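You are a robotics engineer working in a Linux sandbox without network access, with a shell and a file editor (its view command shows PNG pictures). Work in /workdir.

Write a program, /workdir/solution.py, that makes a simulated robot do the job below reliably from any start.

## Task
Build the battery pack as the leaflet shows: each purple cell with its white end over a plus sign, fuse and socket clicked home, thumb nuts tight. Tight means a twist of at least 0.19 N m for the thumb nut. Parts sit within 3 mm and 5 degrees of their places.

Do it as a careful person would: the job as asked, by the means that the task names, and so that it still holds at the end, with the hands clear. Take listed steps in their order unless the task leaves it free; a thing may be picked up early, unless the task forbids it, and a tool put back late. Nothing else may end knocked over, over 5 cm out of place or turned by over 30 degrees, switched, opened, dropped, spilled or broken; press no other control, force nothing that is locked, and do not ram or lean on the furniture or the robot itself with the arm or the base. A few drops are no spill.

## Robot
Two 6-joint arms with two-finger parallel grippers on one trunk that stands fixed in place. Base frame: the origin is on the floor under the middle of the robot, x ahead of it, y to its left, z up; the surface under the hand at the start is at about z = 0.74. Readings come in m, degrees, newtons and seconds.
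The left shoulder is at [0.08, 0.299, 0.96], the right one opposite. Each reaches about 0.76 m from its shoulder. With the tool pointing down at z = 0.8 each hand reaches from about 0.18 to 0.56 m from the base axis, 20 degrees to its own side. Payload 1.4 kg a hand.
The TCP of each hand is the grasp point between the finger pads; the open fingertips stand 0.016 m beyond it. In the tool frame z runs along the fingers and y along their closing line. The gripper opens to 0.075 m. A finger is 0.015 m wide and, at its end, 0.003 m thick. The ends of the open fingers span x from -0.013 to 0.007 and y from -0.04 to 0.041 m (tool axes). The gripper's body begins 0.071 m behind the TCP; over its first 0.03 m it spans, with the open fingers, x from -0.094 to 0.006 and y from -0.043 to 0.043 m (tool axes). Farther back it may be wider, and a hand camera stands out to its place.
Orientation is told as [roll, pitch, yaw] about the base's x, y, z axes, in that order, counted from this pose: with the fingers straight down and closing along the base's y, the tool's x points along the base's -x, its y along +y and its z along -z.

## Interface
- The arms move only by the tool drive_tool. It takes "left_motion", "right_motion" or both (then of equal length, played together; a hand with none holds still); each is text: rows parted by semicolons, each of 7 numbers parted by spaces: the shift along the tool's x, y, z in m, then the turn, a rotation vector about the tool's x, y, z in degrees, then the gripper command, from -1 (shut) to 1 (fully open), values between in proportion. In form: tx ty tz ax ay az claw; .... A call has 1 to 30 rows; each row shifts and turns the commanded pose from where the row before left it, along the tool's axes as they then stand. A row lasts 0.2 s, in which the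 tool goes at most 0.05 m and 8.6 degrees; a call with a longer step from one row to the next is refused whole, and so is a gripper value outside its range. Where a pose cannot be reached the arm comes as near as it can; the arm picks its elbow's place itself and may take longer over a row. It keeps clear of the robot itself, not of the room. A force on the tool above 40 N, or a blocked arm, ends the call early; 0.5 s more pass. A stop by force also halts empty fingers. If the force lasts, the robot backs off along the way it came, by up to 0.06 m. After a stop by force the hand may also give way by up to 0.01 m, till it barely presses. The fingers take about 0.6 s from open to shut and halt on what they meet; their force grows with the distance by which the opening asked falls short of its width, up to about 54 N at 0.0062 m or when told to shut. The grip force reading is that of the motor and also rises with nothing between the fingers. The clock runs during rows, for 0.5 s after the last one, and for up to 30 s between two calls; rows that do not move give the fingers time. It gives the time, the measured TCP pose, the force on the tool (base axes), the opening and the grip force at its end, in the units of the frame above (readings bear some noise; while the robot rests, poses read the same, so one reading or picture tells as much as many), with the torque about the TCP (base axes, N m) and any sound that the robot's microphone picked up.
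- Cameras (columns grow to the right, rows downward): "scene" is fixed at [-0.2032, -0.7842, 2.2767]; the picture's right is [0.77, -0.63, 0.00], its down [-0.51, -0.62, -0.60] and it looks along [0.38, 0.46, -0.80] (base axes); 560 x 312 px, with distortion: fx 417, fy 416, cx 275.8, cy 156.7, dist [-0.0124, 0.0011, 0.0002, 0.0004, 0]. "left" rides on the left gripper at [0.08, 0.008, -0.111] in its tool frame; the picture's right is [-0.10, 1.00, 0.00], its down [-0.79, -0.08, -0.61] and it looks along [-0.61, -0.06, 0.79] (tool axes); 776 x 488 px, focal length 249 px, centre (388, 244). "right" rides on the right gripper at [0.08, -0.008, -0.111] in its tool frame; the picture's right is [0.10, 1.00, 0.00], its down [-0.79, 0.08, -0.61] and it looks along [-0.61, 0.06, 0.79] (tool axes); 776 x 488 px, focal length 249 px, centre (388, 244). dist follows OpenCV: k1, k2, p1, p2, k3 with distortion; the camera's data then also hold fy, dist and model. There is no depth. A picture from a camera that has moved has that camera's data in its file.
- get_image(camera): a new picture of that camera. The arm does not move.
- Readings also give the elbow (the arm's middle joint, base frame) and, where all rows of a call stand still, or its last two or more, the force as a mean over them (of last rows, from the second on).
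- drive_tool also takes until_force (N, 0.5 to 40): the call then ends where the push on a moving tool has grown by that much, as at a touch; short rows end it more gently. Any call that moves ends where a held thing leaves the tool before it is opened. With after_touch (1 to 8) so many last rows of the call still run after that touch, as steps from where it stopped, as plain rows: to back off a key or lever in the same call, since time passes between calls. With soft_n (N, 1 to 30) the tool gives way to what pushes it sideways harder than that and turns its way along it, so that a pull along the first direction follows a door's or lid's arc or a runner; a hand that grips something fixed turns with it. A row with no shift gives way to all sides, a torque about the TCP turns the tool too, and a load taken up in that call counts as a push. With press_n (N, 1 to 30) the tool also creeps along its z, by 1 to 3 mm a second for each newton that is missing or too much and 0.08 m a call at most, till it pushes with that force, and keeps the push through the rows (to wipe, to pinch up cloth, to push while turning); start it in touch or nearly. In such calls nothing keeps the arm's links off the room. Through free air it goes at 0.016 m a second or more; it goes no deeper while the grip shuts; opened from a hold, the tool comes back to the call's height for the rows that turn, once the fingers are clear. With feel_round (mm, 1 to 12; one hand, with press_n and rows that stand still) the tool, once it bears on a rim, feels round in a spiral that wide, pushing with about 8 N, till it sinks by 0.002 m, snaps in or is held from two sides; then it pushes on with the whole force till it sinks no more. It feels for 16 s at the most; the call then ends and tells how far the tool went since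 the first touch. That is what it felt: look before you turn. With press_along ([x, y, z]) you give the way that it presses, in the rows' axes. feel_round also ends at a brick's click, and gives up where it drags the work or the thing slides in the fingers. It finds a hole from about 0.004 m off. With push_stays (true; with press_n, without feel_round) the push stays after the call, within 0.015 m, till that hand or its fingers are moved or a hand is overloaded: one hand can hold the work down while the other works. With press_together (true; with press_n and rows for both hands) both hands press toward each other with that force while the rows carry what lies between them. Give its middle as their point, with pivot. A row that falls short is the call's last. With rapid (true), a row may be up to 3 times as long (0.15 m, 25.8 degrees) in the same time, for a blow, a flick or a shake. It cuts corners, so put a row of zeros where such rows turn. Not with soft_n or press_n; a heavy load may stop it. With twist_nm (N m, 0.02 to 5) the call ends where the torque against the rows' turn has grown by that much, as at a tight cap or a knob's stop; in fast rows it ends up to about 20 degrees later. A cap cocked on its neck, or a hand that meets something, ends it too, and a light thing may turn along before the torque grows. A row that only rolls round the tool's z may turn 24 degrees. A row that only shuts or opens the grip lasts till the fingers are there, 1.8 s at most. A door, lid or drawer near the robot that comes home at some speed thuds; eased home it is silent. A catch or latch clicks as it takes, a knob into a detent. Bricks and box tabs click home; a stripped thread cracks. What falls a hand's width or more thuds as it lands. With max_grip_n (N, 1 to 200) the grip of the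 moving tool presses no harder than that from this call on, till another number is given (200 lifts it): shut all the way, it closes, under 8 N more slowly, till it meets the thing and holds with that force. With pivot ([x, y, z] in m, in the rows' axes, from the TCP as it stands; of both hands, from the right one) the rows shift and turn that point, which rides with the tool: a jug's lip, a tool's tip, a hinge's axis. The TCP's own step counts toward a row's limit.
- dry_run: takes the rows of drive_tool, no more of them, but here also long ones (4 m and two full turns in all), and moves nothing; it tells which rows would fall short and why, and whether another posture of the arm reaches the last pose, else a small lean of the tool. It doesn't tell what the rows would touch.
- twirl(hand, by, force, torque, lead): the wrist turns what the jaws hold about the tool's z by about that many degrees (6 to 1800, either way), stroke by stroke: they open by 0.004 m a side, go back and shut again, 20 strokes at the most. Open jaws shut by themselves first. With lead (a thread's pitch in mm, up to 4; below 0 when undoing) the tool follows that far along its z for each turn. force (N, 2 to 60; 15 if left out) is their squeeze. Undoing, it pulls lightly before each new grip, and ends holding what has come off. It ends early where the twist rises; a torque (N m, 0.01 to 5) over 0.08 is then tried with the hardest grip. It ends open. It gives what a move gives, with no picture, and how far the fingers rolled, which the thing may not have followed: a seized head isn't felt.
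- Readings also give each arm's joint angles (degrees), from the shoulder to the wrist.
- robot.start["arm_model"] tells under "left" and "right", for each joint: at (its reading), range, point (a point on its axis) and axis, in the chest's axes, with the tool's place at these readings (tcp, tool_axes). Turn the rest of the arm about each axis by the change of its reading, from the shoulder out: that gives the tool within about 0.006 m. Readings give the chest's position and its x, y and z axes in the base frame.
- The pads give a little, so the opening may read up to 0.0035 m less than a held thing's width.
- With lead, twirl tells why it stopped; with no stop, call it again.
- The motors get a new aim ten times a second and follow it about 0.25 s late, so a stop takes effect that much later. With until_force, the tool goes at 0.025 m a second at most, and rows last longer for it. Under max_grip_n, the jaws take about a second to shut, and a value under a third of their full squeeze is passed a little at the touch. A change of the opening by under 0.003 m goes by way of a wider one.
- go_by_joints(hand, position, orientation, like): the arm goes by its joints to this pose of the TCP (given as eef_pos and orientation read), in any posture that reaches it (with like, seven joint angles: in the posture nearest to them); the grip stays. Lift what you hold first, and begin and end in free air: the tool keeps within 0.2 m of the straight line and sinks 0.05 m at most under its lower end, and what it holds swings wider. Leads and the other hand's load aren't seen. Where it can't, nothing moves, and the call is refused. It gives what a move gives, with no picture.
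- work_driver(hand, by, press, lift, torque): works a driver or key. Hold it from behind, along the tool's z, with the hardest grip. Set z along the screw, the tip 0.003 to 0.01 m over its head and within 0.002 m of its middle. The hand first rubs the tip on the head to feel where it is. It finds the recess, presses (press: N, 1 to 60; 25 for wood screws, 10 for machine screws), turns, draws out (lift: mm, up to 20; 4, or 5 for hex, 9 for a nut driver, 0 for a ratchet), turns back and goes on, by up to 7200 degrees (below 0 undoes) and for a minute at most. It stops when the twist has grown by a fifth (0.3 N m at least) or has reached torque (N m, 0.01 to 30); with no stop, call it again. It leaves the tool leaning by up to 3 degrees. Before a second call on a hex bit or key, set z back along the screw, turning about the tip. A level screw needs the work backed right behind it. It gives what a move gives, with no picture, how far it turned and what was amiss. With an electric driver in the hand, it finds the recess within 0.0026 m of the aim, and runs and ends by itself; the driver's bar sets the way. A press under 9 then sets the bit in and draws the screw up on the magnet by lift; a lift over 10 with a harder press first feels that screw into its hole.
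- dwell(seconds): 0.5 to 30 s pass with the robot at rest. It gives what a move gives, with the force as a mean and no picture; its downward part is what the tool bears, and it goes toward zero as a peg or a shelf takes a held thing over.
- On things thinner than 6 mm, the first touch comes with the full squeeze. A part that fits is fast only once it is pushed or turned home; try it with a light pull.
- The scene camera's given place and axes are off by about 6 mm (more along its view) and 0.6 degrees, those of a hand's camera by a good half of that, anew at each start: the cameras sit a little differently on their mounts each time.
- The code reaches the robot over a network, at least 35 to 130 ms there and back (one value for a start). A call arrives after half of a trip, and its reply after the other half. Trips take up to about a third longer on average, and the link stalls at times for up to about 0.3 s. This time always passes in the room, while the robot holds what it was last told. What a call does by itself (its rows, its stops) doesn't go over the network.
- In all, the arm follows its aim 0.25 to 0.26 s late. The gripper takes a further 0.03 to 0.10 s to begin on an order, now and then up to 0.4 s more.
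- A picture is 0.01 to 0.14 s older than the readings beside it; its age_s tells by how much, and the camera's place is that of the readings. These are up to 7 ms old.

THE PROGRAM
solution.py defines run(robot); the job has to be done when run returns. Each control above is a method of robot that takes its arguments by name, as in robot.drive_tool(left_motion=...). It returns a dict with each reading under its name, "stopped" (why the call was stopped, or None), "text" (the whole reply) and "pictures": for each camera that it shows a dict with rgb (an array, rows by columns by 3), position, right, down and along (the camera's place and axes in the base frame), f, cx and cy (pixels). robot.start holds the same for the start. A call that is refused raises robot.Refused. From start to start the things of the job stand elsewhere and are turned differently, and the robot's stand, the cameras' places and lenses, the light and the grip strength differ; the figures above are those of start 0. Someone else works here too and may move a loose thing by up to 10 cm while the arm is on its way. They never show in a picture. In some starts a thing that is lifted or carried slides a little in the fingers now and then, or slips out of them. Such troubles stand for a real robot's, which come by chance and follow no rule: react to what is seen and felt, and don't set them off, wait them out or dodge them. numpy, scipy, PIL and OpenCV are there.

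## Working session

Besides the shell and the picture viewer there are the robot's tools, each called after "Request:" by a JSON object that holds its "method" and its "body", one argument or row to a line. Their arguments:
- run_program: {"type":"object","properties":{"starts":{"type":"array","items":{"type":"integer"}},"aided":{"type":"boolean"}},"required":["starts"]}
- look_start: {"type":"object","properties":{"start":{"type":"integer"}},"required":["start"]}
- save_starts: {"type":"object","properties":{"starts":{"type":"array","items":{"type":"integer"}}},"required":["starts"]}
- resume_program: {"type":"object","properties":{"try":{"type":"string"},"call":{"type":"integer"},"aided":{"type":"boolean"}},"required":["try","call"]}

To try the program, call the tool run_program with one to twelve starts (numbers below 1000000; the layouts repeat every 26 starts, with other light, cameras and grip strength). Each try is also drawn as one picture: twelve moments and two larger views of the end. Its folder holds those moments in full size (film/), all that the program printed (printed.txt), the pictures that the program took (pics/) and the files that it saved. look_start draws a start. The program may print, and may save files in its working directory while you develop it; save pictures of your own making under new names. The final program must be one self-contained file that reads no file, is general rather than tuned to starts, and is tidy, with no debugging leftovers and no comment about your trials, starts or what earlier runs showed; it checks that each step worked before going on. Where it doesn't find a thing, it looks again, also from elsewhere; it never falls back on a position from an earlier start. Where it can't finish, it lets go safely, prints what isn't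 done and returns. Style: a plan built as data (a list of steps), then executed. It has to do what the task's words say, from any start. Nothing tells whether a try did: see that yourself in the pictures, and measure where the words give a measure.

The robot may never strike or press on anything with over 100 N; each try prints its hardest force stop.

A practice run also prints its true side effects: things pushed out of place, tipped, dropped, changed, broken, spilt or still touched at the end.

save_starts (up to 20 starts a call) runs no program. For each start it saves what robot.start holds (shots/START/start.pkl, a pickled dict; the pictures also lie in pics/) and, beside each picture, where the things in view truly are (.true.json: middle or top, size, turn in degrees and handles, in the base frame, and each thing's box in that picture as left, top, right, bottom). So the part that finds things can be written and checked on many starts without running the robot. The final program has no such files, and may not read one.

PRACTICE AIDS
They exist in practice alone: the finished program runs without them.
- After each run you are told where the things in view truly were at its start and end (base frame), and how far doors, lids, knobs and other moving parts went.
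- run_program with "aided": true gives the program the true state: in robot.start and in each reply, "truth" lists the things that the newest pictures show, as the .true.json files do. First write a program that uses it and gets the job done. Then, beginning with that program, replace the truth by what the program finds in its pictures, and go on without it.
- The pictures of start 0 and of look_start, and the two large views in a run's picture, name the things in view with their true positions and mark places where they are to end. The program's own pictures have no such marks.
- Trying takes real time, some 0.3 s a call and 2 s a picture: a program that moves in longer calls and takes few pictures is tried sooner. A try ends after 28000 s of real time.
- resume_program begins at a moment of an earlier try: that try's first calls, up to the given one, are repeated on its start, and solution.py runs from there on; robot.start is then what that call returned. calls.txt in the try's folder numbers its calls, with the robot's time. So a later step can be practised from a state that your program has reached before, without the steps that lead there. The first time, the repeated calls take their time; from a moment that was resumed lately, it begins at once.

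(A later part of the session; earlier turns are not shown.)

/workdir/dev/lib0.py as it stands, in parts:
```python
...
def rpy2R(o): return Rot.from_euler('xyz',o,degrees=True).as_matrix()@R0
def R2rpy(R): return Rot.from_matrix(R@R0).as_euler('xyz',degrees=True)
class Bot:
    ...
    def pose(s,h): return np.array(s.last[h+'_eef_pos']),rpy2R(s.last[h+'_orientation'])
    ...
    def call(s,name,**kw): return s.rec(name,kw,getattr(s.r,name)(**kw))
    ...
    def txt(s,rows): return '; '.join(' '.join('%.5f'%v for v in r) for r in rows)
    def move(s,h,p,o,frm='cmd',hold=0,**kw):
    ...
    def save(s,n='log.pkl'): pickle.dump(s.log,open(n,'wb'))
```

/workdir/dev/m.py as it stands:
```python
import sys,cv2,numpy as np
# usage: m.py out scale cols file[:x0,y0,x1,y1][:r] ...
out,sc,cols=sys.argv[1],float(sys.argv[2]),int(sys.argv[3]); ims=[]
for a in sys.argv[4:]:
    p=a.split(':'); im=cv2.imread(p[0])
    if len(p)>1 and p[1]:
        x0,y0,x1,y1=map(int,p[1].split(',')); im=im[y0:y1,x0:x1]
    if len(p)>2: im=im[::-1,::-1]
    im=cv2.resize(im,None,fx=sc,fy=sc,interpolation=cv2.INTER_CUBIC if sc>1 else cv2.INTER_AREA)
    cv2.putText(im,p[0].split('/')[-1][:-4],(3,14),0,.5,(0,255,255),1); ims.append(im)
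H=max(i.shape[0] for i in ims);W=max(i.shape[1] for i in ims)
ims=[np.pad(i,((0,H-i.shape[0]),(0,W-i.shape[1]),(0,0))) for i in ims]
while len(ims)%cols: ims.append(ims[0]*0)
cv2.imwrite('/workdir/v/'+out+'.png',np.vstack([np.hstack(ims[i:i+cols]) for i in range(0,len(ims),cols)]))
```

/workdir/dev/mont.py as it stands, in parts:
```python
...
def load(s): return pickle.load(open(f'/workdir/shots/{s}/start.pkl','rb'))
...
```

View /workdir/v/a.png

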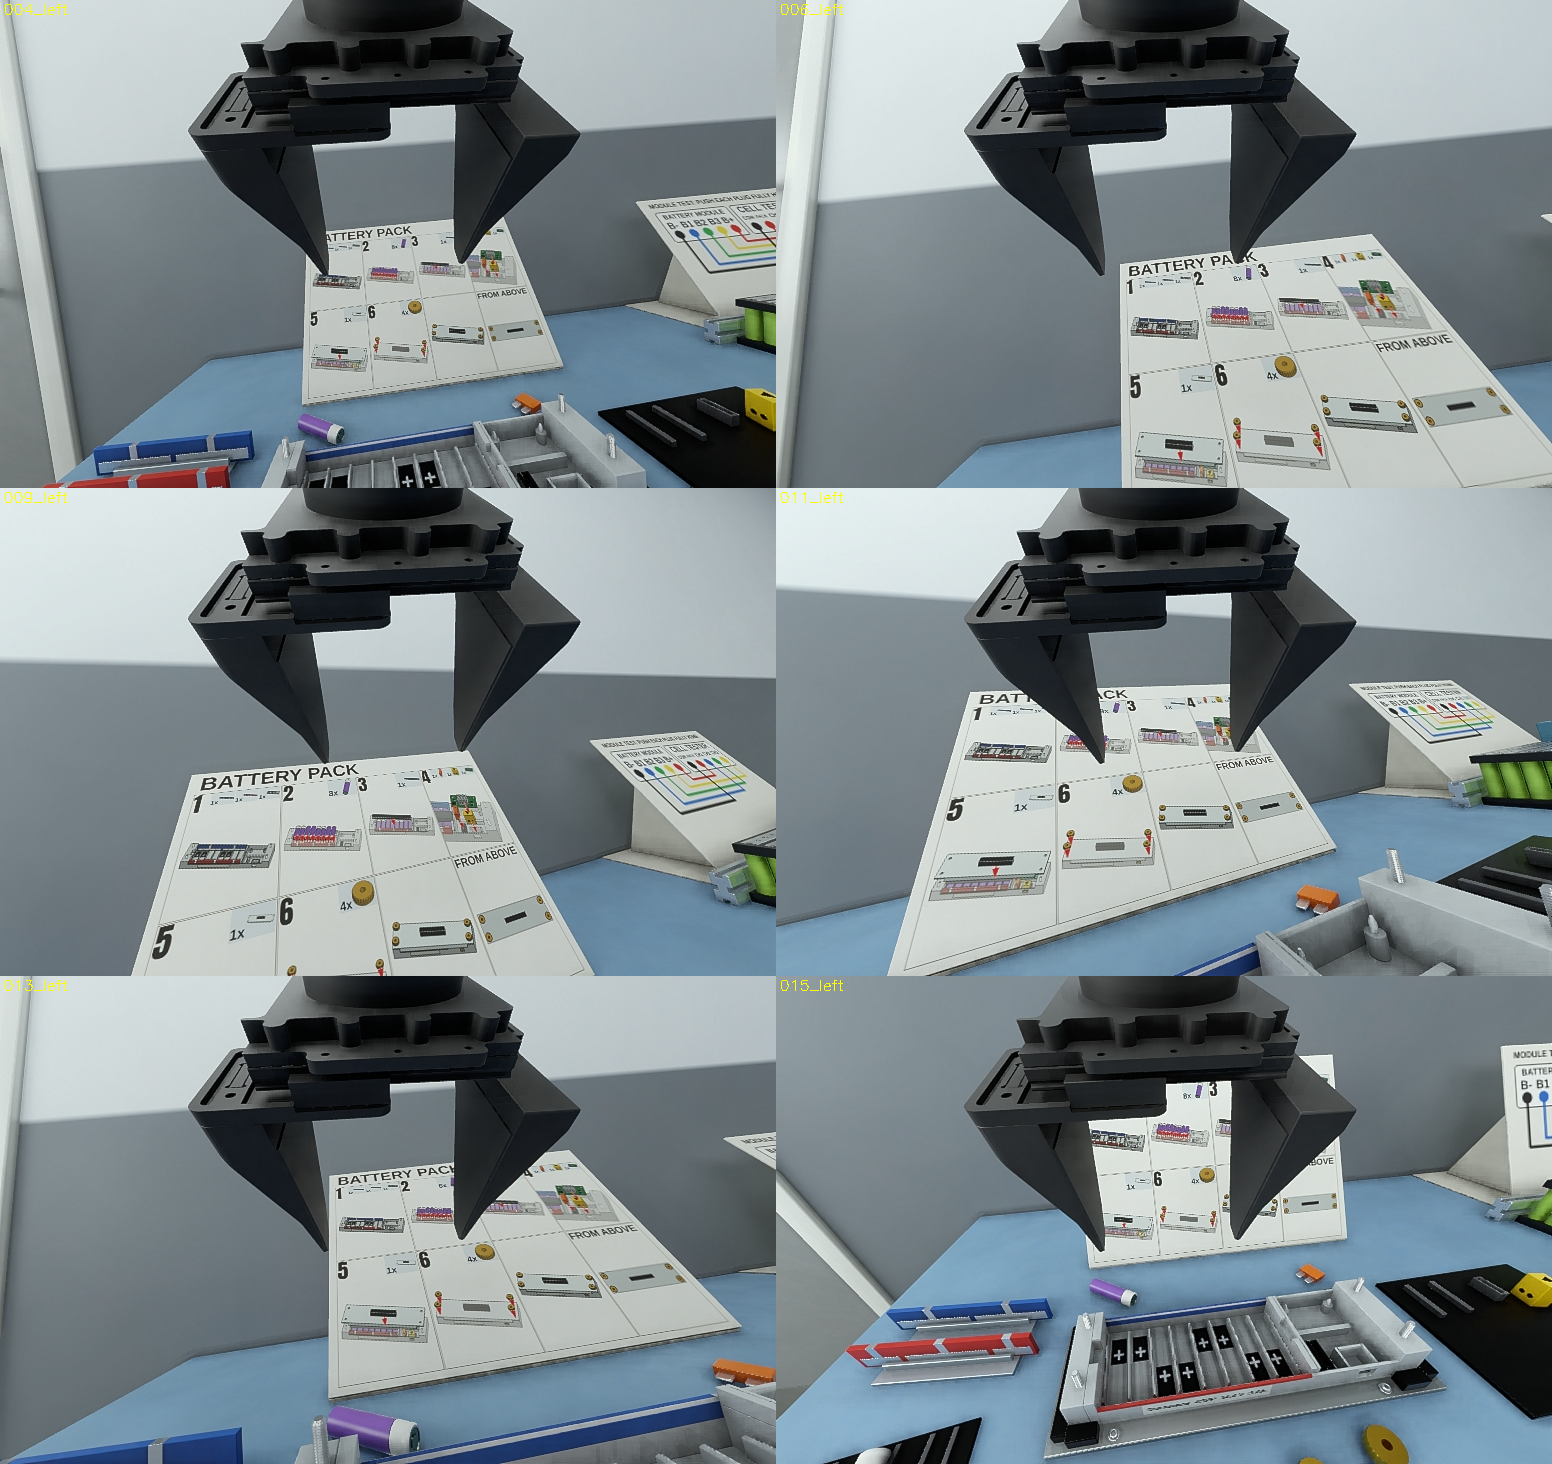

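```bash
cd /workdir/runs/003_start0/pics; python3 ../../../dev/m.py a 1 2 018_left.png::r 020_left.png::r 022_left.png::r 024_left.png::r 027_right.png::r 029_right.png::r; python3 ../../../dev/m.py b 4 1 009_left.png:260,70,620,220:r
```

```text
(no output)
```

View /workdir/v/a.png

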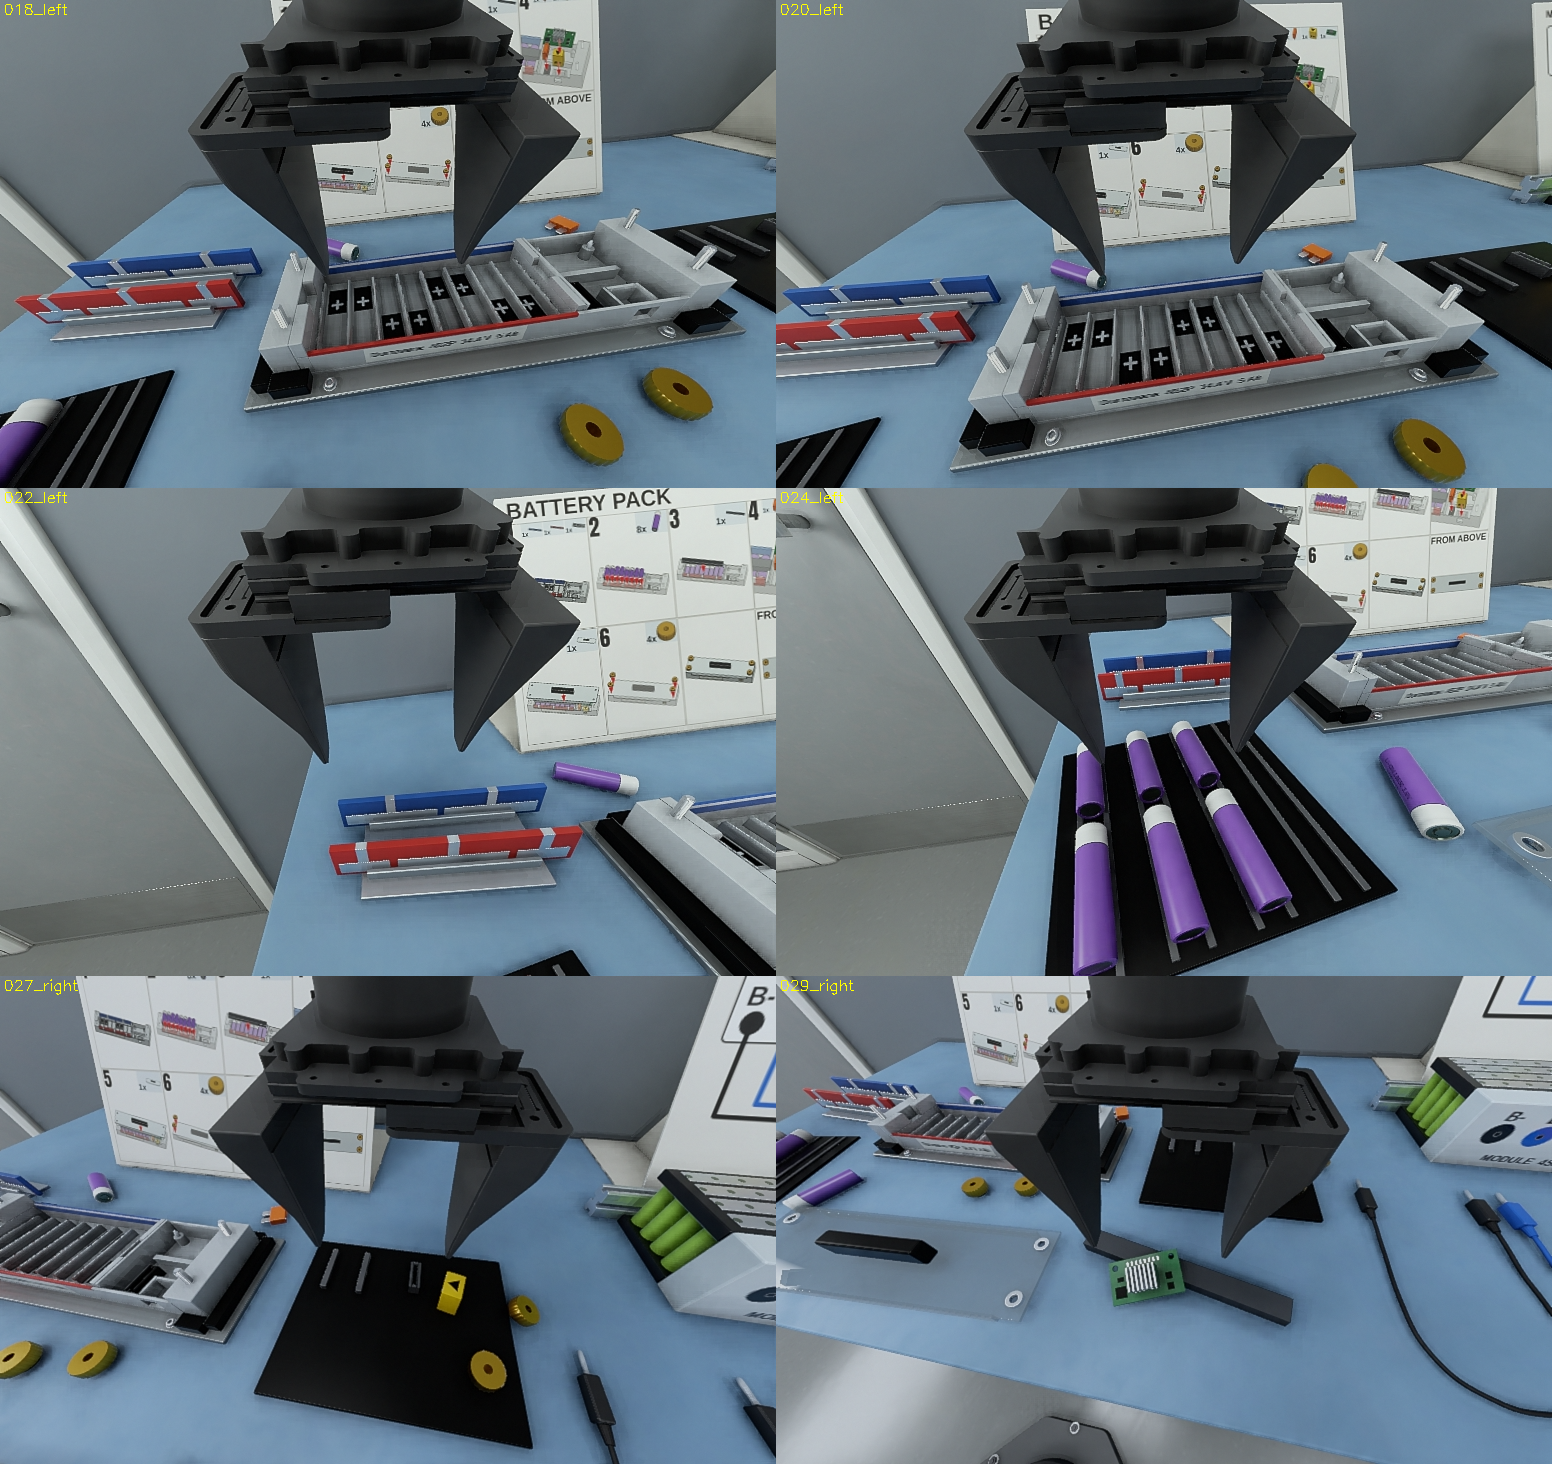

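View /workdir/v/b.png

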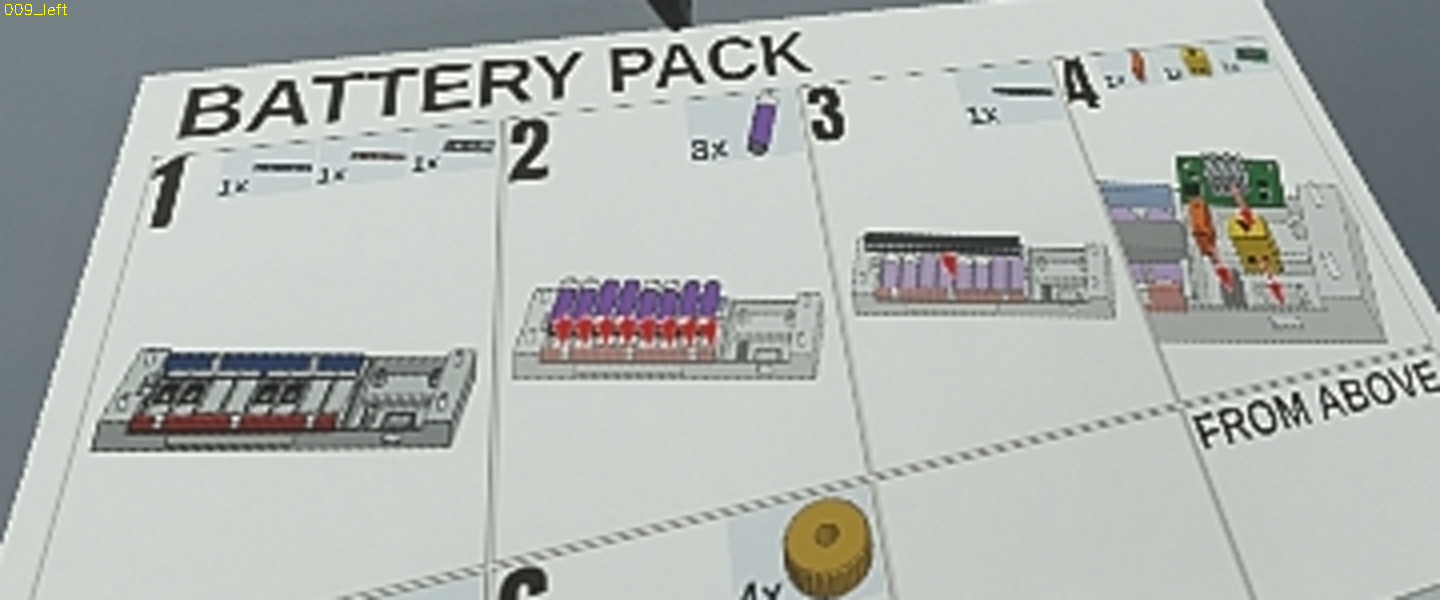

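View /workdir/runs/003_start0/film.png

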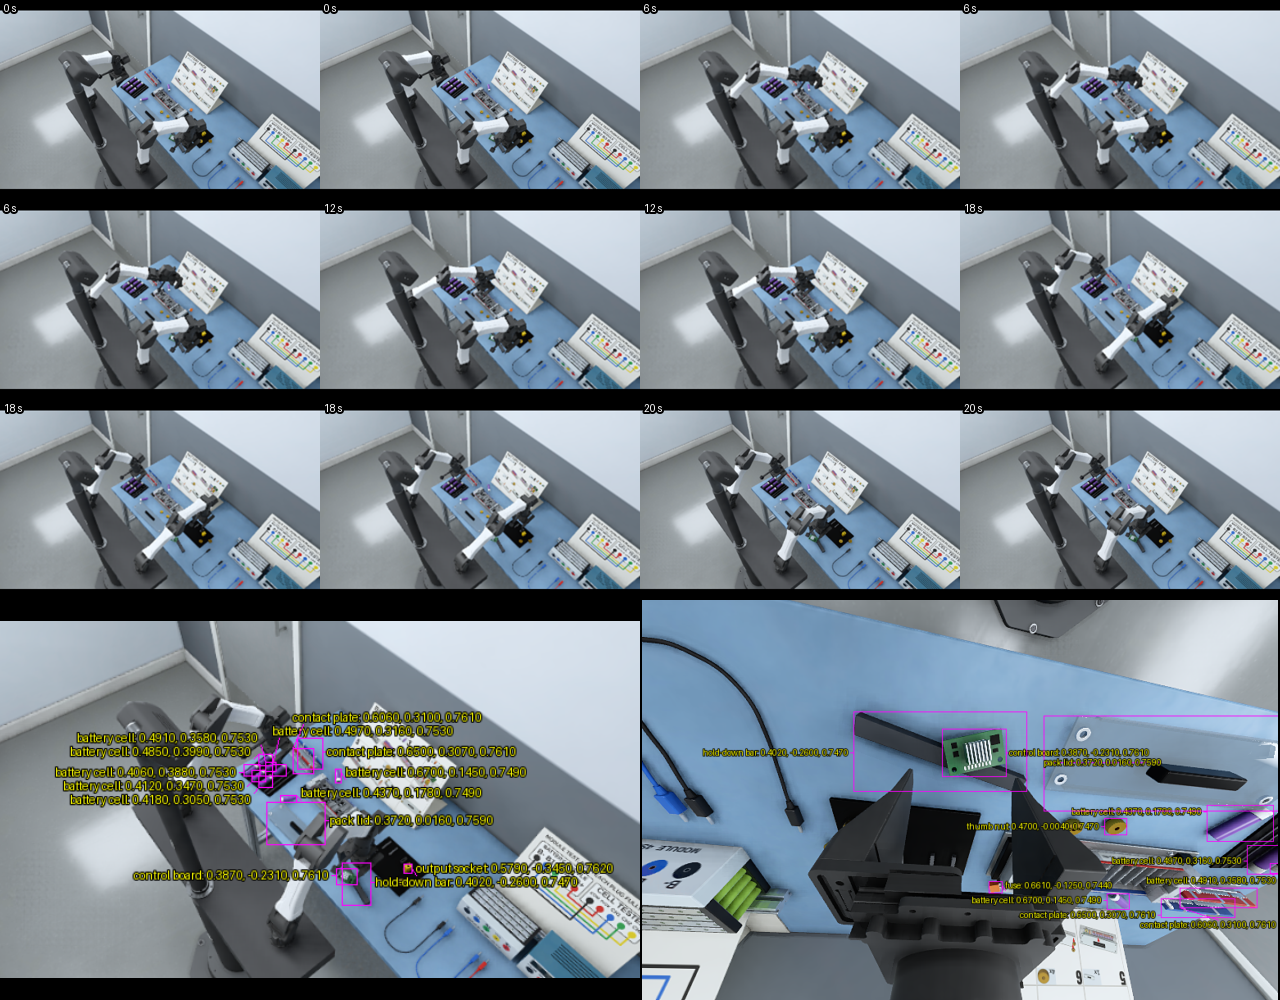

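```bash
cd /workdir; python3 -c "
import pickle
L=pickle.load(open('runs/003_start0/log.pkl','rb'))
r=L[15][2]; print(L[15][0], type(r['truth'])); t=r['truth']
print(str(t)[:1500])
names=set()
for n,k,r in L:
    t=r.get('truth')
    for x in (t['things'] if isinstance(t,dict) else t): names.add((x['name'],tuple(x.keys())))
print(names)
"; for s in 0 1 2 3 4 5 6 7 8 9 10 11 12; do python3 -c "
import json
T=json.load(open('shots/$s/pics/000_scene.true.json'))['things']
print($s,' | '.join('%s %d,%d,%d y%d t%d'%(t['name'].split()[-1][:4],*[round(v*1000) for v in t['centre']],t['yaw'],t['tilt']) for t in T if not(t['name']=='battery cell' and t['centre'][2]==0.753)))"; done
```

```text
get_image <class 'list'>
[{'name': 'battery cell', 'centre': [0.485, 0.399, 0.753], 'size': [0.018, 0.065, 0.018], 'yaw': -82.0, 'tilt': 0, 'foot_top_z': [0.744, 0.762]}, {'name': 'battery cell', 'centre': [0.491, 0.358, 0.753], 'size': [0.018, 0.065, 0.018], 'yaw': -82.0, 'tilt': 0, 'foot_top_z': [0.744, 0.762]}, {'name': 'battery cell', 'centre': [0.497, 0.316, 0.753], 'size': [0.018, 0.065, 0.018], 'yaw': -82.0, 'tilt': 0, 'foot_top_z': [0.744, 0.762]}, {'name': 'battery cell', 'centre': [0.67, 0.145, 0.749], 'size': [0.018, 0.065, 0.018], 'yaw': 147.0, 'tilt': 0, 'foot_top_z': [0.74, 0.758]}, {'name': 'battery cell', 'centre': [0.406, 0.388, 0.753], 'size': [0.018, 0.065, 0.018], 'yaw': -82.0, 'tilt': 0, 'foot_top_z': [0.744, 0.762]}, {'name': 'battery cell', 'centre': [0.412, 0.347, 0.753], 'size': [0.018, 0.065, 0.018], 'yaw': -82.0, 'tilt': 0, 'foot_top_z': [0.744, 0.762]}, {'name': 'battery cell', 'centre': [0.418, 0.305, 0.753], 'size': [0.018, 0.065, 0.018], 'yaw': -82.0, 'tilt': 0, 'foot_top_z': [0.744, 0.762]}, {'name': 'battery cell', 'centre': [0.437, 0.178, 0.749], 'size': [0.018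, 0.065, 0.018], 'yaw': -112.0, 'tilt': 101, 'foot_top_z': [0.739, 0.76]}, {'name': 'contact plate', 'centre': [0.606, 0.31, 0.761], 'size': [0.179, 0.005, 0.032], 'yaw': -94.0, 'tilt': 0, 'foot_top_z': [0.745, 0.777]}, {'name': 'contact plate', 'centre': [0.65, 0.307, 0.761], 'size': [0.179, 0.005, 0.032], 'yaw': -94.0, 'tilt': 0, 'foot_top_z': [0.745, 0.777]}, {'name': 'control board', 'centre': [0.387, -0.23
{('battery cell', ('name', 'centre', 'size', 'yaw', 'tilt', 'foot_top_z')), ('output socket', ('name', 'centre', 'size', 'yaw', 'tilt', 'foot_top_z')), ('hold-down bar', ('name', 'centre', 'size', 'yaw', 'tilt', 'foot_top_z')), ('contact plate', ('name', 'centre', 'size', 'yaw', 'tilt', 'foot_top_z')), ('thumb nut', ('name', 'centre', 'size', 'yaw', 'tilt', 'foot_top_z')), ('control board', ('name', 'centre', 'size', 'yaw', 'tilt', 'foot_top_z')), ('pack lid', ('name', 'centre', 'size', 'yaw', 'tilt', 'foot_top_z')), ('fuse', ('name', 'centre', 'size', 'yaw', 'tilt', 'foot_top_z'))}
0 cell 670,145,749 y147 t0 | cell 437,178,749 y-112 t101 | plat 606,310,761 y-94 t0 | plat 650,307,761 y-94 t0 | boar 387,-231,761 y-72 t20 | bar 402,-260,747 y-103 t0 | lid 372,16,759 y-87 t0 | fuse 661,-125,744 y-67 t90 | sock 579,-345,762 y168 t0 | nut 470,-4,747 y88 t0
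1 cell 659,18,749 y-45 t0 | plat 607,261,761 y-107 t0 | plat 649,248,761 y-107 t0 | boar 335,-286,750 y3 t0 | bar 410,-318,747 y90 t0 | lid 434,-39,759 y-87 t0 | fuse 572,-255,752 y-52 t97 | sock 627,-406,762 y65 t0 | nut 480,-250,748 y-115 t4
2 cell 467,225,754 y149 t9 | cell 381,436,749 y-92 t0 | cell 336,197,749 y-19 t0 | plat 630,309,761 y-98 t0 | plat 673,303,761 y-98 t0 | boar 567,-407,753 y160 t7 | bar 369,-292,747 y-90 t0 | lid 428,9,759 y89 t0 | fuse 558,-286,750 y74 t90 | sock 558,-354,762 y15 t0 | nut 515,-199,753 y86 t0
3 plat 508,275,761 y-92 t0 | plat 552,274,761 y-92 t0 | boar 319,-403,764 y111 t0 | bar 308,-349,747 y-78 t0 | lid 308,-58,759 y-79 t0 | fuse 465,-318,750 y-116 t90 | sock 496,-380,762 y0 t0 | nut 437,-226,747 y-175 t0
4 cell 666,-81,749 y45 t0 | cell 377,247,756 y-122 t0 | plat 651,167,761 y-61 t0 | plat 690,189,761 y-61 t0 | boar 357,-491,750 y-81 t0 | bar 412,-454,747 y-88 t0 | lid 419,-144,759 y-72 t0 | fuse 601,-603,744 y116 t90 | sock 583,-462,762 y-49 t0 | nut 663,-534,747 y-66 t0
5 cell 335,96,749 y-163 t0 | plat 488,329,761 y-95 t0 | plat 532,325,761 y-95 t0 | boar 176,-157,750 y80 t0 | bar 252,-315,747 y-98 t0 | lid 258,17,759 y-90 t0 | fuse 438,-271,750 y-15 t90 | sock 456,-392,762 y-22 t0 | nut 396,-184,748 y125 t4
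6 cell 412,264,749 y94 t0 | cell 235,258,749 y117 t0 | plat 519,361,761 y-72 t0 | plat 561,375,761 y-72 t0 | boar 337,-162,762 y49 t21 | bar 320,-202,747 y90 t0 | lid 346,73,759 y-83 t0 | fuse 495,-239,750 y-38 t90 | sock 634,-359,756 y-55 t0 | nut 546,-300,753 y-165 t0
7 cell 214,241,749 y-167 t0 | plat 493,174,761 y-100 t0 | plat 537,167,761 y-100 t0 | boar 575,-526,750 y125 t0 | bar 274,-416,747 y81 t0 | lid 332,-112,759 y-90 t0 | fuse 475,-486,750 y95 t90 | sock 610,-609,756 y-57 t0 | nut 440,-316,748 y19 t4
8 plat 496,102,761 y-96 t0 | plat 540,98,761 y-96 t0 | boar 562,-246,750 y167 t0 | bar 339,-543,747 y82 t0 | lid 328,-224,759 y-96 t0 | fuse 486,-482,750 y-95 t90 | sock 621,-573,756 y-166 t0 | nut 440,-607,751 y38 t44
9 cell 427,65,749 y-149 t0 | cell 284,300,749 y179 t0 | plat 546,211,761 y-86 t0 | plat 590,214,761 y-86 t0 | boar 348,-452,759 y93 t32 | bar 323,-389,747 y93 t0 | lid 327,-71,759 y-84 t0 | fuse 533,-381,750 y-12 t90 | sock 556,-430,762 y-5 t0 | nut 438,-252,747 y-70 t0
10 cell 476,144,754 y-13 t9 | cell 337,125,749 y-101 t0 | plat 598,241,761 y-99 t0 | plat 642,234,761 y-99 t0 | boar 298,-482,758 y113 t15 | bar 304,-361,747 y-101 t0 | lid 323,-83,759 y-84 t0 | fuse 741,-419,744 y167 t90 | sock 608,-222,756 y-23 t0 | nut 493,-280,747 y-25 t0
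11 cell 562,78,749 y-7 t0 | cell 259,310,749 y-90 t0 | plat 490,217,761 y-63 t0 | plat 530,237,761 y-63 t0 | boar 560,-37,753 y129 t10 | bar 302,-354,747 y-50 t0 | lid 283,-85,759 y-87 t0 | fuse 514,-438,750 y-127 t90 | sock 576,-448,756 y144 t0 | nut 380,-62,747 y-155 t0
12 cell 573,-105,749 y-20 t0 | plat 446,178,761 y-104 t0 | plat 489,167,761 y-104 t0 | boar 596,-544,750 y-45 t0 | bar 292,-404,747 y-46 t0 | lid 281,-145,759 y-87 t0 | fuse 468,-457,750 y99 t90 | sock 517,-604,756 y-111 t0 | nut 455,-326,747 y118 t0
```

```bash
cd /workdir; cat > dev/kin.py <<'E'
import numpy as np
from scipy.spatial.transform import Rotation as Rot
from lib0 import *
J=[0,1,3,4,5,6]
def rot(a,th):
    K=np.array([[0,-a[2],a[1]],[a[2],0,-a[0]],[-a[1],a[0],0]]); return np.eye(3)+np.sin(th)*K+(1-np.cos(th))*K@K
class Arm:
    def __init__(s,start,h):
        m=start['arm_model'][h]; c=np.array(start['chest position'])
        s.q0=np.radians(np.array(m['at'])[J]); s.rng=np.radians(np.array(m['range'])[J])
        s.pt=np.array(m['point'])[J]+c; s.ax=np.array(m['axis'])[J]; s.ax/=np.linalg.norm(s.ax,axis=1)[:,None]
        s.p0=np.array(m['tcp'])+c; s.R0=Rot.from_matrix(np.array(m['tool_axes']).T).as_matrix()
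    def fk(s,q,jac=False):
        R=np.eye(3);t=np.zeros(3);A=[];P=[]
        for i in range(6):
            A.append(R@s.ax[i]);P.append(R@s.pt[i]+t)
            Q=rot(s.ax[i],q[i]-s.q0[i]); t=t+R@(s.pt[i]-Q@s.pt[i]); R=R@Q
        p=R@s.p0+t
        if jac:
            A=np.array(A);P=np.array(P); return p,R@s.R0,np.vstack([np.cross(A,p-P).T,A.T]),A,P
        return p,R@s.R0
    def ik(s,p,R,q=None,margin=0):
        q=(s.q0 if q is None else q).copy(); W=np.array([1,1,1,.2,.2,.2])
        for it in range(60):
            a,A,Jm,_,_=s.fk(q,True); e=np.r_[p-a,Rot.from_matrix(R@A.T).as_rotvec()]*W
            if np.abs(e).max()<2e-5: break
            Jm=Jm*W[:,None]; d=np.linalg.solve(Jm.T@Jm+1e-5*np.eye(6),Jm.T@e); d*=min(1,.4/np.abs(d).max())
            q=np.clip(q+d,s.rng[:,0]+margin,s.rng[:,1]-margin)
        return q,np.linalg.norm(e)
E
cd dev; python3 -c "
from kin import *
st=pickle.load(open('../shots/0/start.pkl','rb'))
L=pickle.load(open('../runs/003_start0/log.pkl','rb'))
np.set_printoptions(suppress=True,precision=2,linewidth=150)
for n,k,r in L:
    if n!='drive_tool': continue
    h='left' if 'left_motion' in k else 'right'
    a=Arm(st,h); q=np.radians(np.array(r[h+'_joint angles'])[J]); p,R=a.fk(q)
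    print(np.degrees(q),(p-r[h+'_eef_pos'])*1e3,R2rpy(R)-r[h+'_orientation'],r['text'][:r['text'].find('clock')], r['text'][r['text'].find('chest axes')+70:])
a=Arm(st,'left')
for z in (.755,.78,.80,.83,.86,.9):
  o=[]
  for tilt in (0,10,20,30,40,50):
    rs=[r for r in np.arange(.1,.8,.005) if a.ik(np.array([.06+r,.3,z]),rpy2R([0,-tilt,0]),margin=np.radians(5))[1]<1e-4]
    o.append('%d:%.3f-%.3f'%(tilt,rs[0],rs[-1]))
  print(z,o)
"
```

```text
[29.  16.2 85.7 60.9 98.4 26.6] [-0.28 -0.09 -0.47] [ 0.04  0.02 -0.05]  
[ 36.3  22.1  88.2  28.  115.5  26.1] [-0.18 -0.35 -0.39] [0.06 0.07 0.  ]  
[ 22.4  32.4  80.8   9.8 109.9  12.3] [-0.07 -0.47 -0.26] [ 0.08  0.   -0.07]  
[ 31.4  43.3  63.   13.5 104.7   9. ] [-0.4  -0.33 -0.55] [ 0.17  0.04 -0.16]  
[ 31.4  48.7  76.2  -2.  104.5   8.7] [ 0.03 -0.62  0.17] [ 0.01  0.03 -0.13]  
[ 22.4  40.5  92.2  -9.6 108.7  11.2] [ 0.02 -0.06  0.26] [-0.1  -0.05  0.13]  
[24.2 66.5 17.5 82.5 96.4 23.1] [-0.49 -0.34 -0.21] [-0.02  0.09 -0.  ]  
[23.4 67.4 32.3 68.1 96.2 23.2] [0.23 0.46 0.31] [ 0.01 -0.04  0.07]  
[25.4 75.3 16.7 73.6 96.2 24.2] [ 0.22 -0.38 -0.07] [ 0.01 -0.05 -0.06]  
[-4.4 73.5 18.3 73.5 89.6 -3.4] [-0.29  0.3  -0.24] [ 0.09  0.1  -0.01]  
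[-5.5 36.9 93.3 37.  89.1 -4.8] [0.41 0.27 0.66] [ 0.09 -0.13  0.08]  
[ 1.3 73.5 18.  87.8 90.   0.7] [-0.09 -0.24  0.34] [ 0.01 -0.11 -0.01]  
[ 7.7 29.8 97.2 53.8 89.9  6.9] [ 0.04 -0.38  0.17] [ 0.   -0.   -0.01]  
0.755 ['0:0.100-0.490', '10:0.120-0.530', '20:0.165-0.575', '30:0.210-0.615', '40:0.250-0.655', '50:0.285-0.690']
0.78 ['0:0.100-0.485', '10:0.105-0.530', '20:0.150-0.570', '30:0.200-0.615', '40:0.245-0.655', '50:0.285-0.690']
0.8 ['0:0.100-0.485', '10:0.100-0.525', '20:0.135-0.570', '30:0.185-0.610', '40:0.235-0.650', '50:0.280-0.690']
0.83 ['0:0.100-0.475', '10:0.100-0.520', '20:0.100-0.565', '30:0.140-0.605', '40:0.210-0.650', '50:0.270-0.685']
0.86 ['0:0.100-0.465', '10:0.100-0.510', '20:0.100-0.555', '30:0.100-0.600', '40:0.120-0.640', '50:0.240-0.680']
0.9 ['0:0.100-0.440', '10:0.100-0.495', '20:0.100-0.540', '30:0.100-0.585', '40:0.105-0.630', '50:0.150-0.675']
```

```bash
cd /workdir; cat > dev/ortho.py <<'E'
import numpy as np,cv2,pickle,sys
def ortho(p,x0,x1,y0,y1,z,res):
    X,Y=np.meshgrid(np.arange(x1,x0,-res),np.arange(y1,y0,-res),indexing='ij')
    P=np.stack([X,Y,0*X+z],-1)-p['position']; d=P@p['along']
    u=(P@p['right'])/d*p['f']+p['cx']; v=(P@p['down'])/d*p['f']+p['cy']; u[d<=0]=-9
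    return cv2.remap(p['rgb'],u.astype('f4'),v.astype('f4'),cv2.INTER_CUBIC)
if __name__=='__main__':
    ims=[]
    for s in range(12):
        d=pickle.load(open(f'/workdir/shots/{s}/start.pkl','rb'))
        im=ortho(d['pictures']['scene'],.15,.85,-.7,.55,.745,.0022).copy()
        for x in np.arange(.2,.85,.1):
            for y in np.arange(-.6,.55,.1): cv2.circle(im,(int((.55-y)/.0022),int((.85-x)/.0022)),2 if abs(y)>.01 else 4,(255,255,0),-1)
        cv2.putText(im,str(s),(3,20),0,.7,(255,0,0),2); ims.append(im)
    cv2.imwrite('/workdir/v/a.png',np.vstack([np.hstack(ims[i:i+3]) for i in range(0,12,3)])[...,::-1])
E
python3 dev/ortho.py
```

```text
(no output)
```

View /workdir/v/a.png

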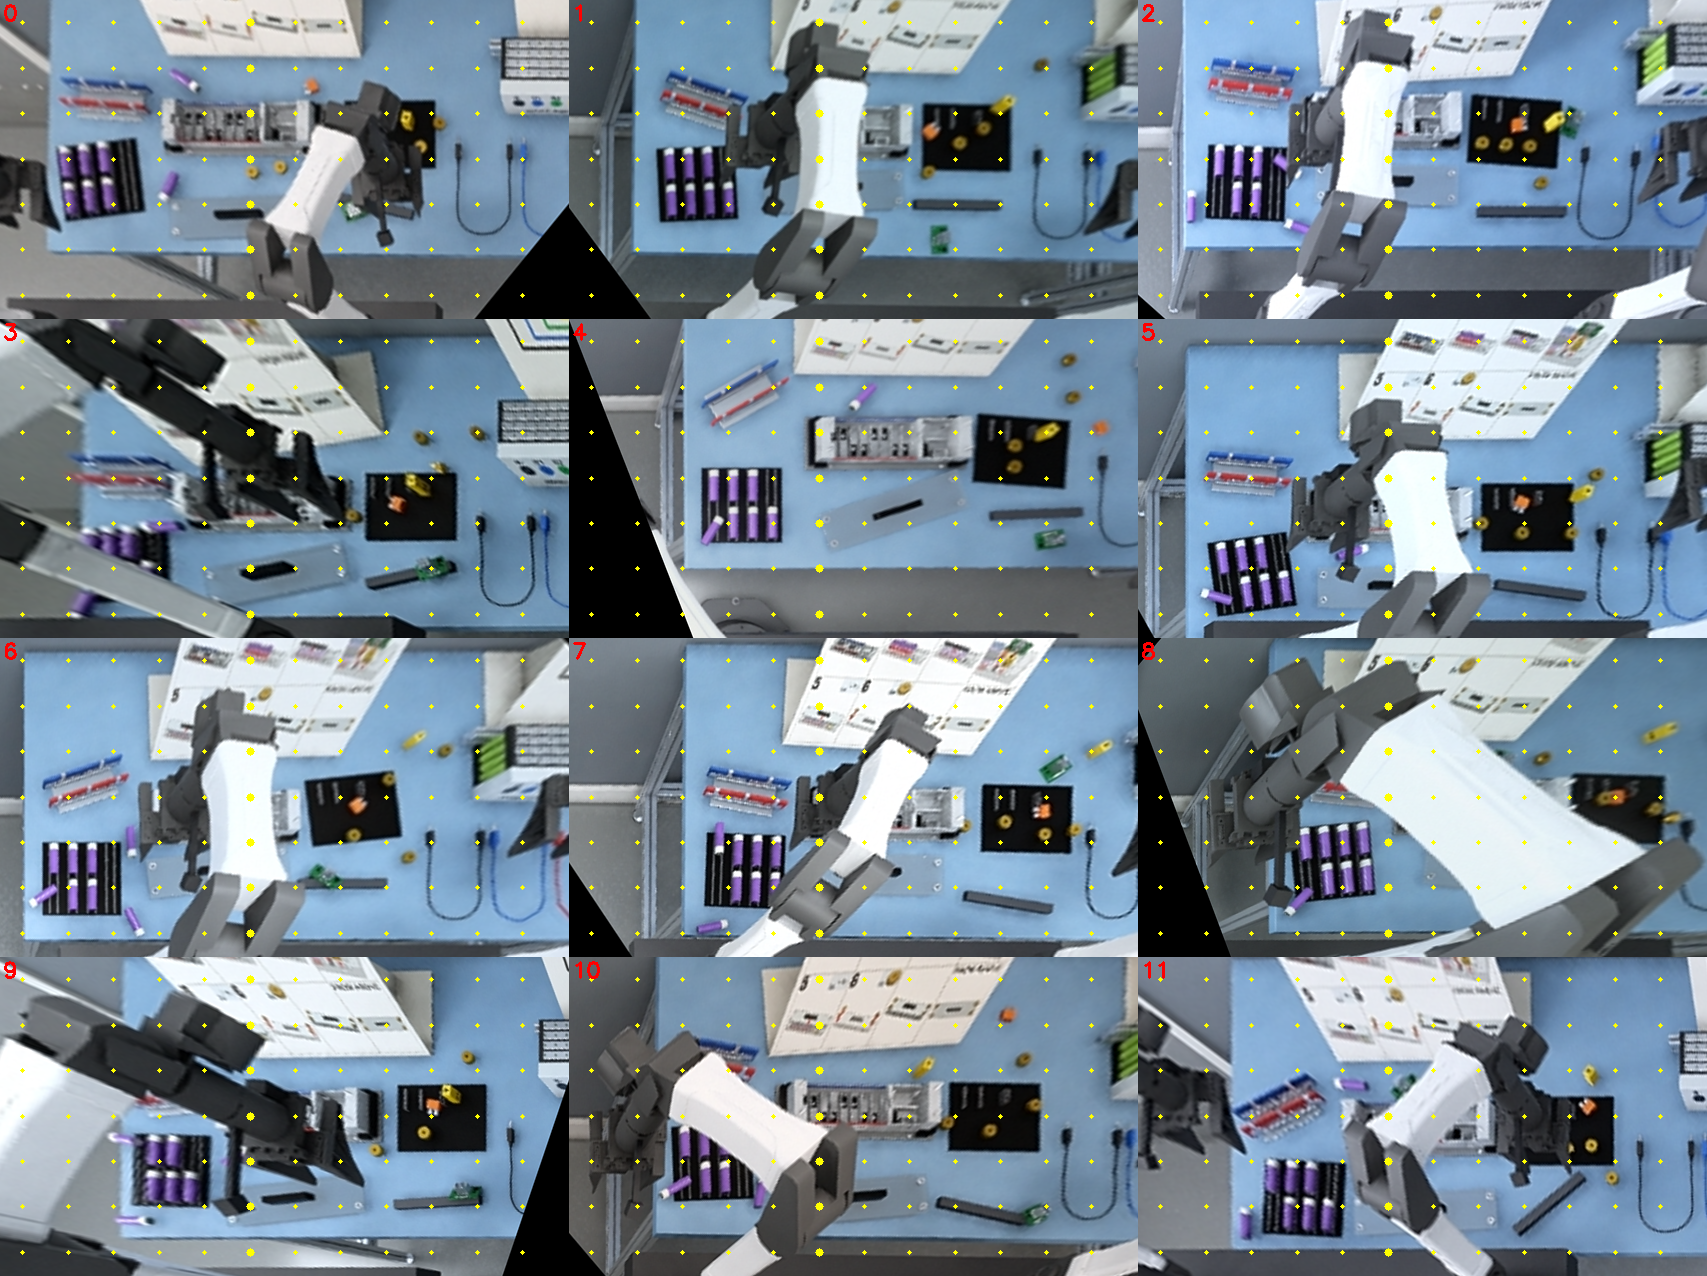

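```bash
cd /workdir; cat > solution.py <<'E'
import sys; sys.path.insert(0,'/workdir/dev')
from kin import *
np.set_printoptions(suppress=True,precision=2,linewidth=150)
def run(robot):
    b=Bot(robot); h='left'
    b.move(h,[.40,.15,.86],[0,-10,0],frm='m')
    def step(d,n=1,hold=0):
        p,R=b.pose(h); q=np.array(b.last[h+'_joint angles'])[J]
        r=b.call('drive_tool',left_motion=b.txt([[*(R.T@np.array(d)/1e3/n),0,0,0,1]]*n+[[0]*6+[1]]*hold))
        p2,R2=b.pose(h); print(d,n,hold,'->',(p2-p)*1e3,Rot.from_matrix(R2@R.T).as_rotvec(degrees=True),np.array(b.last[h+'_joint angles'])[J]-q,r[h+'_wrist_force'],r['clock'])
    for i in range(3): step([0,0,0])
    step([0,0,0],hold=10)
    for d in ([1,0,0],[-1,0,0],[0,1,0],[0,-1,0],[0,0,1],[0,0,-1]):
        for i in range(12 if sum(d)<0 else 8): step(d)
    for d in ([10,0,0],[-10,0,0],[0,10,0],[0,-10,0],[0,0,10],[0,0,-10]):
        for i in range(2): step(d)
    b.save()
E
```

```text
(no output)
```

Request:
{"method": "run_program", "body": {
  "starts": [5]
}}

```text
start 5: the program ran to its end; ended at 65 s after 77 calls; force stops 0; side effects: none; picture: runs/004_start5/film.png
truly, at the start (base frame, m): battery cell middle [0.321, 0.379, 0.753], turned -82.0 degrees; battery cell middle [0.326, 0.338, 0.753], turned -82.0 degrees; battery cell middle [0.332, 0.296, 0.753], turned -82.0 degrees; battery cell middle [0.335, 0.096, 0.749], turned -163.0 degrees; battery cell middle [0.238, 0.393, 0.753], turned -19.0 degrees; battery cell middle [0.247, 0.326, 0.753], turned -82.0 degrees; battery cell middle [0.253, 0.285, 0.753], turned -82.0 degrees; battery cell middle [0.259, 0.243, 0.753], turned -82.0 degrees; contact plate middle [0.488, 0.329, 0.761], turned -95.0 degrees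; contact plate middle [0.532, 0.325, 0.761], turned -95.0 degrees; control board middle [0.176, -0.157, 0.75], turned 80.0 degrees; hold-down bar middle [0.252, -0.315, 0.747], turned -98.0 degrees; pack lid middle [0.258, 0.017, 0.759], turned -90.0 degrees; fuse middle [0.438, -0.271, 0.75], turned -15.0 degrees; output socket middle [0.456, -0.392, 0.762], turned -22.0 degrees; thumb nut middle [0.396, -0.184, 0.748], turned 125.0 degrees
truly, at the end (base frame, m): battery cell middle [0.321, 0.379, 0.753], turned -82.0 degrees; battery cell middle [0.326, 0.338, 0.753], turned -82.0 degrees; battery cell middle [0.332, 0.296, 0.753], turned -82.0 degrees; battery cell middle [0.335, 0.096, 0.749], turned -163.0 degrees; battery cell middle [0.238, 0.393, 0.753], turned -19.0 degrees; battery cell middle [0.247, 0.326, 0.753], turned -82.0 degrees; battery cell middle [0.253, 0.285, 0.753], turned -82.0 degrees; battery cell middle [0.259, 0.243, 0.753], turned -82.0 degrees; contact plate middle [0.488, 0.329, 0.761], turned -95.0 degrees; contact plate middle [0.532, 0.325, 0.761], turned -95.0 degrees; control board middle [0.176, -0.157, 0.75], turned 80.0 degrees; hold-down bar middle [0.252, -0.315, 0.747], turned -98.0 degrees; pack lid middle [0.258, 0.017, 0.759], turned -90.0 degrees; fuse middle [0.438, -0.271, 0.75], turned -15.0 degrees; output socket middle [0.456, -0.392, 0.762], turned -22.0 degrees; thumb nut middle [0.396, -0.184, 0.748], turned 125.0 degrees
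[ 0.9 -0.8  0.9] [-0.1  -0.1  -0.02] [ 0.   0.1 -0.3  0.1  0.   0. ] [-0.5, -1.0, -1.0] 46.8
[0, 0, -1] 1 0 -> [-0.1 -0.1 -0.2] [0. 0. 0.] [0.  0.  0.1 0.  0.  0. ] [2.4, -1.4, 0.3] 47.6
[0, 0, -1] 1 0 -> [-0.9  0.5 -0.5] [0.1  0.1  0.02] [ 0.   0.   0.1 -0.1  0.   0. ] [1.7, -0.4, 0.9] 48.4
[0, 0, -1] 1 0 -> [ 0.   0.1 -0.2] [ 0.   0.1 -0. ] [0. 0. 0. 0. 0. 0.] [-0.4, 0.1, 0.1] 49.2
[0, 0, -1] 1 0 -> [-0.7  0.6 -1. ] [0.1  0.1  0.02] [0.  0.  0.2 0.  0.  0. ] [0.1, 0.0, 1.0] 50.0
[0, 0, -1] 1 0 -> [-0.8 -0.3 -1. ] [0. 0. 0.] [ 0.   0.   0.3 -0.2  0.   0. ] [0.7, 0.5, 0.9] 50.9
[0, 0, -1] 1 0 -> [ 0.3  0.4 -0.7] [0. 0. 0.] [ 0.   0.1  0.1 -0.3  0.   0. ] [0.3, -0.5, 1.2] 51.7
[0, 0, -1] 1 0 -> [ 0.  -0.7 -1.2] [-0.1  -0.1  -0.02] [ 0.1  0.   0.2 -0.3  0.   0. ] [-0.5, -0.2, 1.3] 52.5
[0, 0, -1] 1 0 -> [ 0.2 -0.1 -0.1] [0. 0. 0.] [0. 0. 0. 0. 0. 0.] [0.6, -0.2, 1.3] 53.3
[0, 0, -1] 1 0 -> [ 0.3  0.8 -1.3] [0.  0.  0.1] [-0.1  0.1  0.1 -0.3  0.   0. ] [-0.5, 0.4, 1.1] 54.1
[0, 0, -1] 1 0 -> [ 0.2 -0.7 -1. ] [-0.  -0.  -0.1] [ 0.   0.2  0.1 -0.2  0.   0. ] [-0.4, 0.8, 0.6] 54.9
[0, 0, -1] 1 0 -> [-0.4 -0.2 -1.3] [0. 0. 0.] [ 0.1  0.1  0.2 -0.2  0.   0. ] [-0.3, -0.1, 1.0] 55.7
[10, 0, 0] 1 0 -> [11.9 -1.1 -0.7] [-0.3  -0.7   0.45] [-0.6  1.7 -2.4 -0.1  0.   0. ] [-2.7, 1.5, 1.0] 56.5
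[10, 0, 0] 1 0 -> [11.2 -0.5 -0.1] [-0.1  -0.2   0.48] [-0.5  1.9 -3.   0.8  0.  -0.1] [-2.3, 0.6, 0.4] 57.3
[-10, 0, 0] 1 0 -> [-13.8   2.8  -2.6] [ 0.68  1.4  -0.28] [ 0.3 -1.2  2.5  0.3  0.   0. ] [4.2, -0.8, -0.8] 58.1
[-10, 0, 0] 1 0 -> [-10.7   0.6  -0.4] [ 0.   0.2 -0.5] [ 0.6 -1.9  3.  -0.9  0.   0.1] [2.0, -1.1, 0.2] 59.0
[0, 10, 0] 1 0 -> [-0.6  8.2  0.7] [ 0.  -0.2  0.9] [-1.1 -1.   1.3 -0.5  0.  -0.2] [2.3, -1.2, 0.8] 59.8
[0, 10, 0] 1 0 -> [ 1.2 11.3 -0.5] [ 0.1  -0.1   0.12] [-1.6 -0.6  1.1 -0.6  0.  -1.4] [2.3, -1.1, -0.7] 60.6
[0, -10, 0] 1 0 -> [ 1.4 -9.4  2.4] [-0.29 -0.7  -1.25] [ 1.3  0.1 -0.8 -0.1  0.   0. ] [-2.6, 1.5, -0.4] 61.4
[0, -10, 0] 1 0 -> [  1.8 -11.4  -0.6] [-0.3  -0.3  -0.15] [ 1.4  1.  -1.3  0.   0.   1.3] [-2.0, 1.1, -0.2] 62.2
[0, 0, 10] 1 0 -> [-0.5  0.   7. ] [0.1  0.2  0.22] [ 0.  -0.5 -1.   1.7  0.   0.2] [1.0, -0.2, -1.6] 63.0
[0, 0, 10] 1 0 -> [-0.2 -0.6  9.6] [0.  0.1 0. ] [ 0.1 -0.6 -1.4  2.   0.   0.1] [0.4, 0.2, -1.7] 63.8
[0, 0, -10] 1 0 -> [-2.4  0.9 -5. ] [0.2  0.5  0.03] [ 0.   0.3  0.8 -0.5  0.   0. ] [-0.2, 0.6, 1.0] 64.6
[0, 0, -10] 1 0 -> [-1.1  1.1 -9.8] [0.1  0.1  0.02] [ 0.   0.5  1.5 -2.   0.   0. ] [-0.3, 0.5, 0.4] 65.4
```

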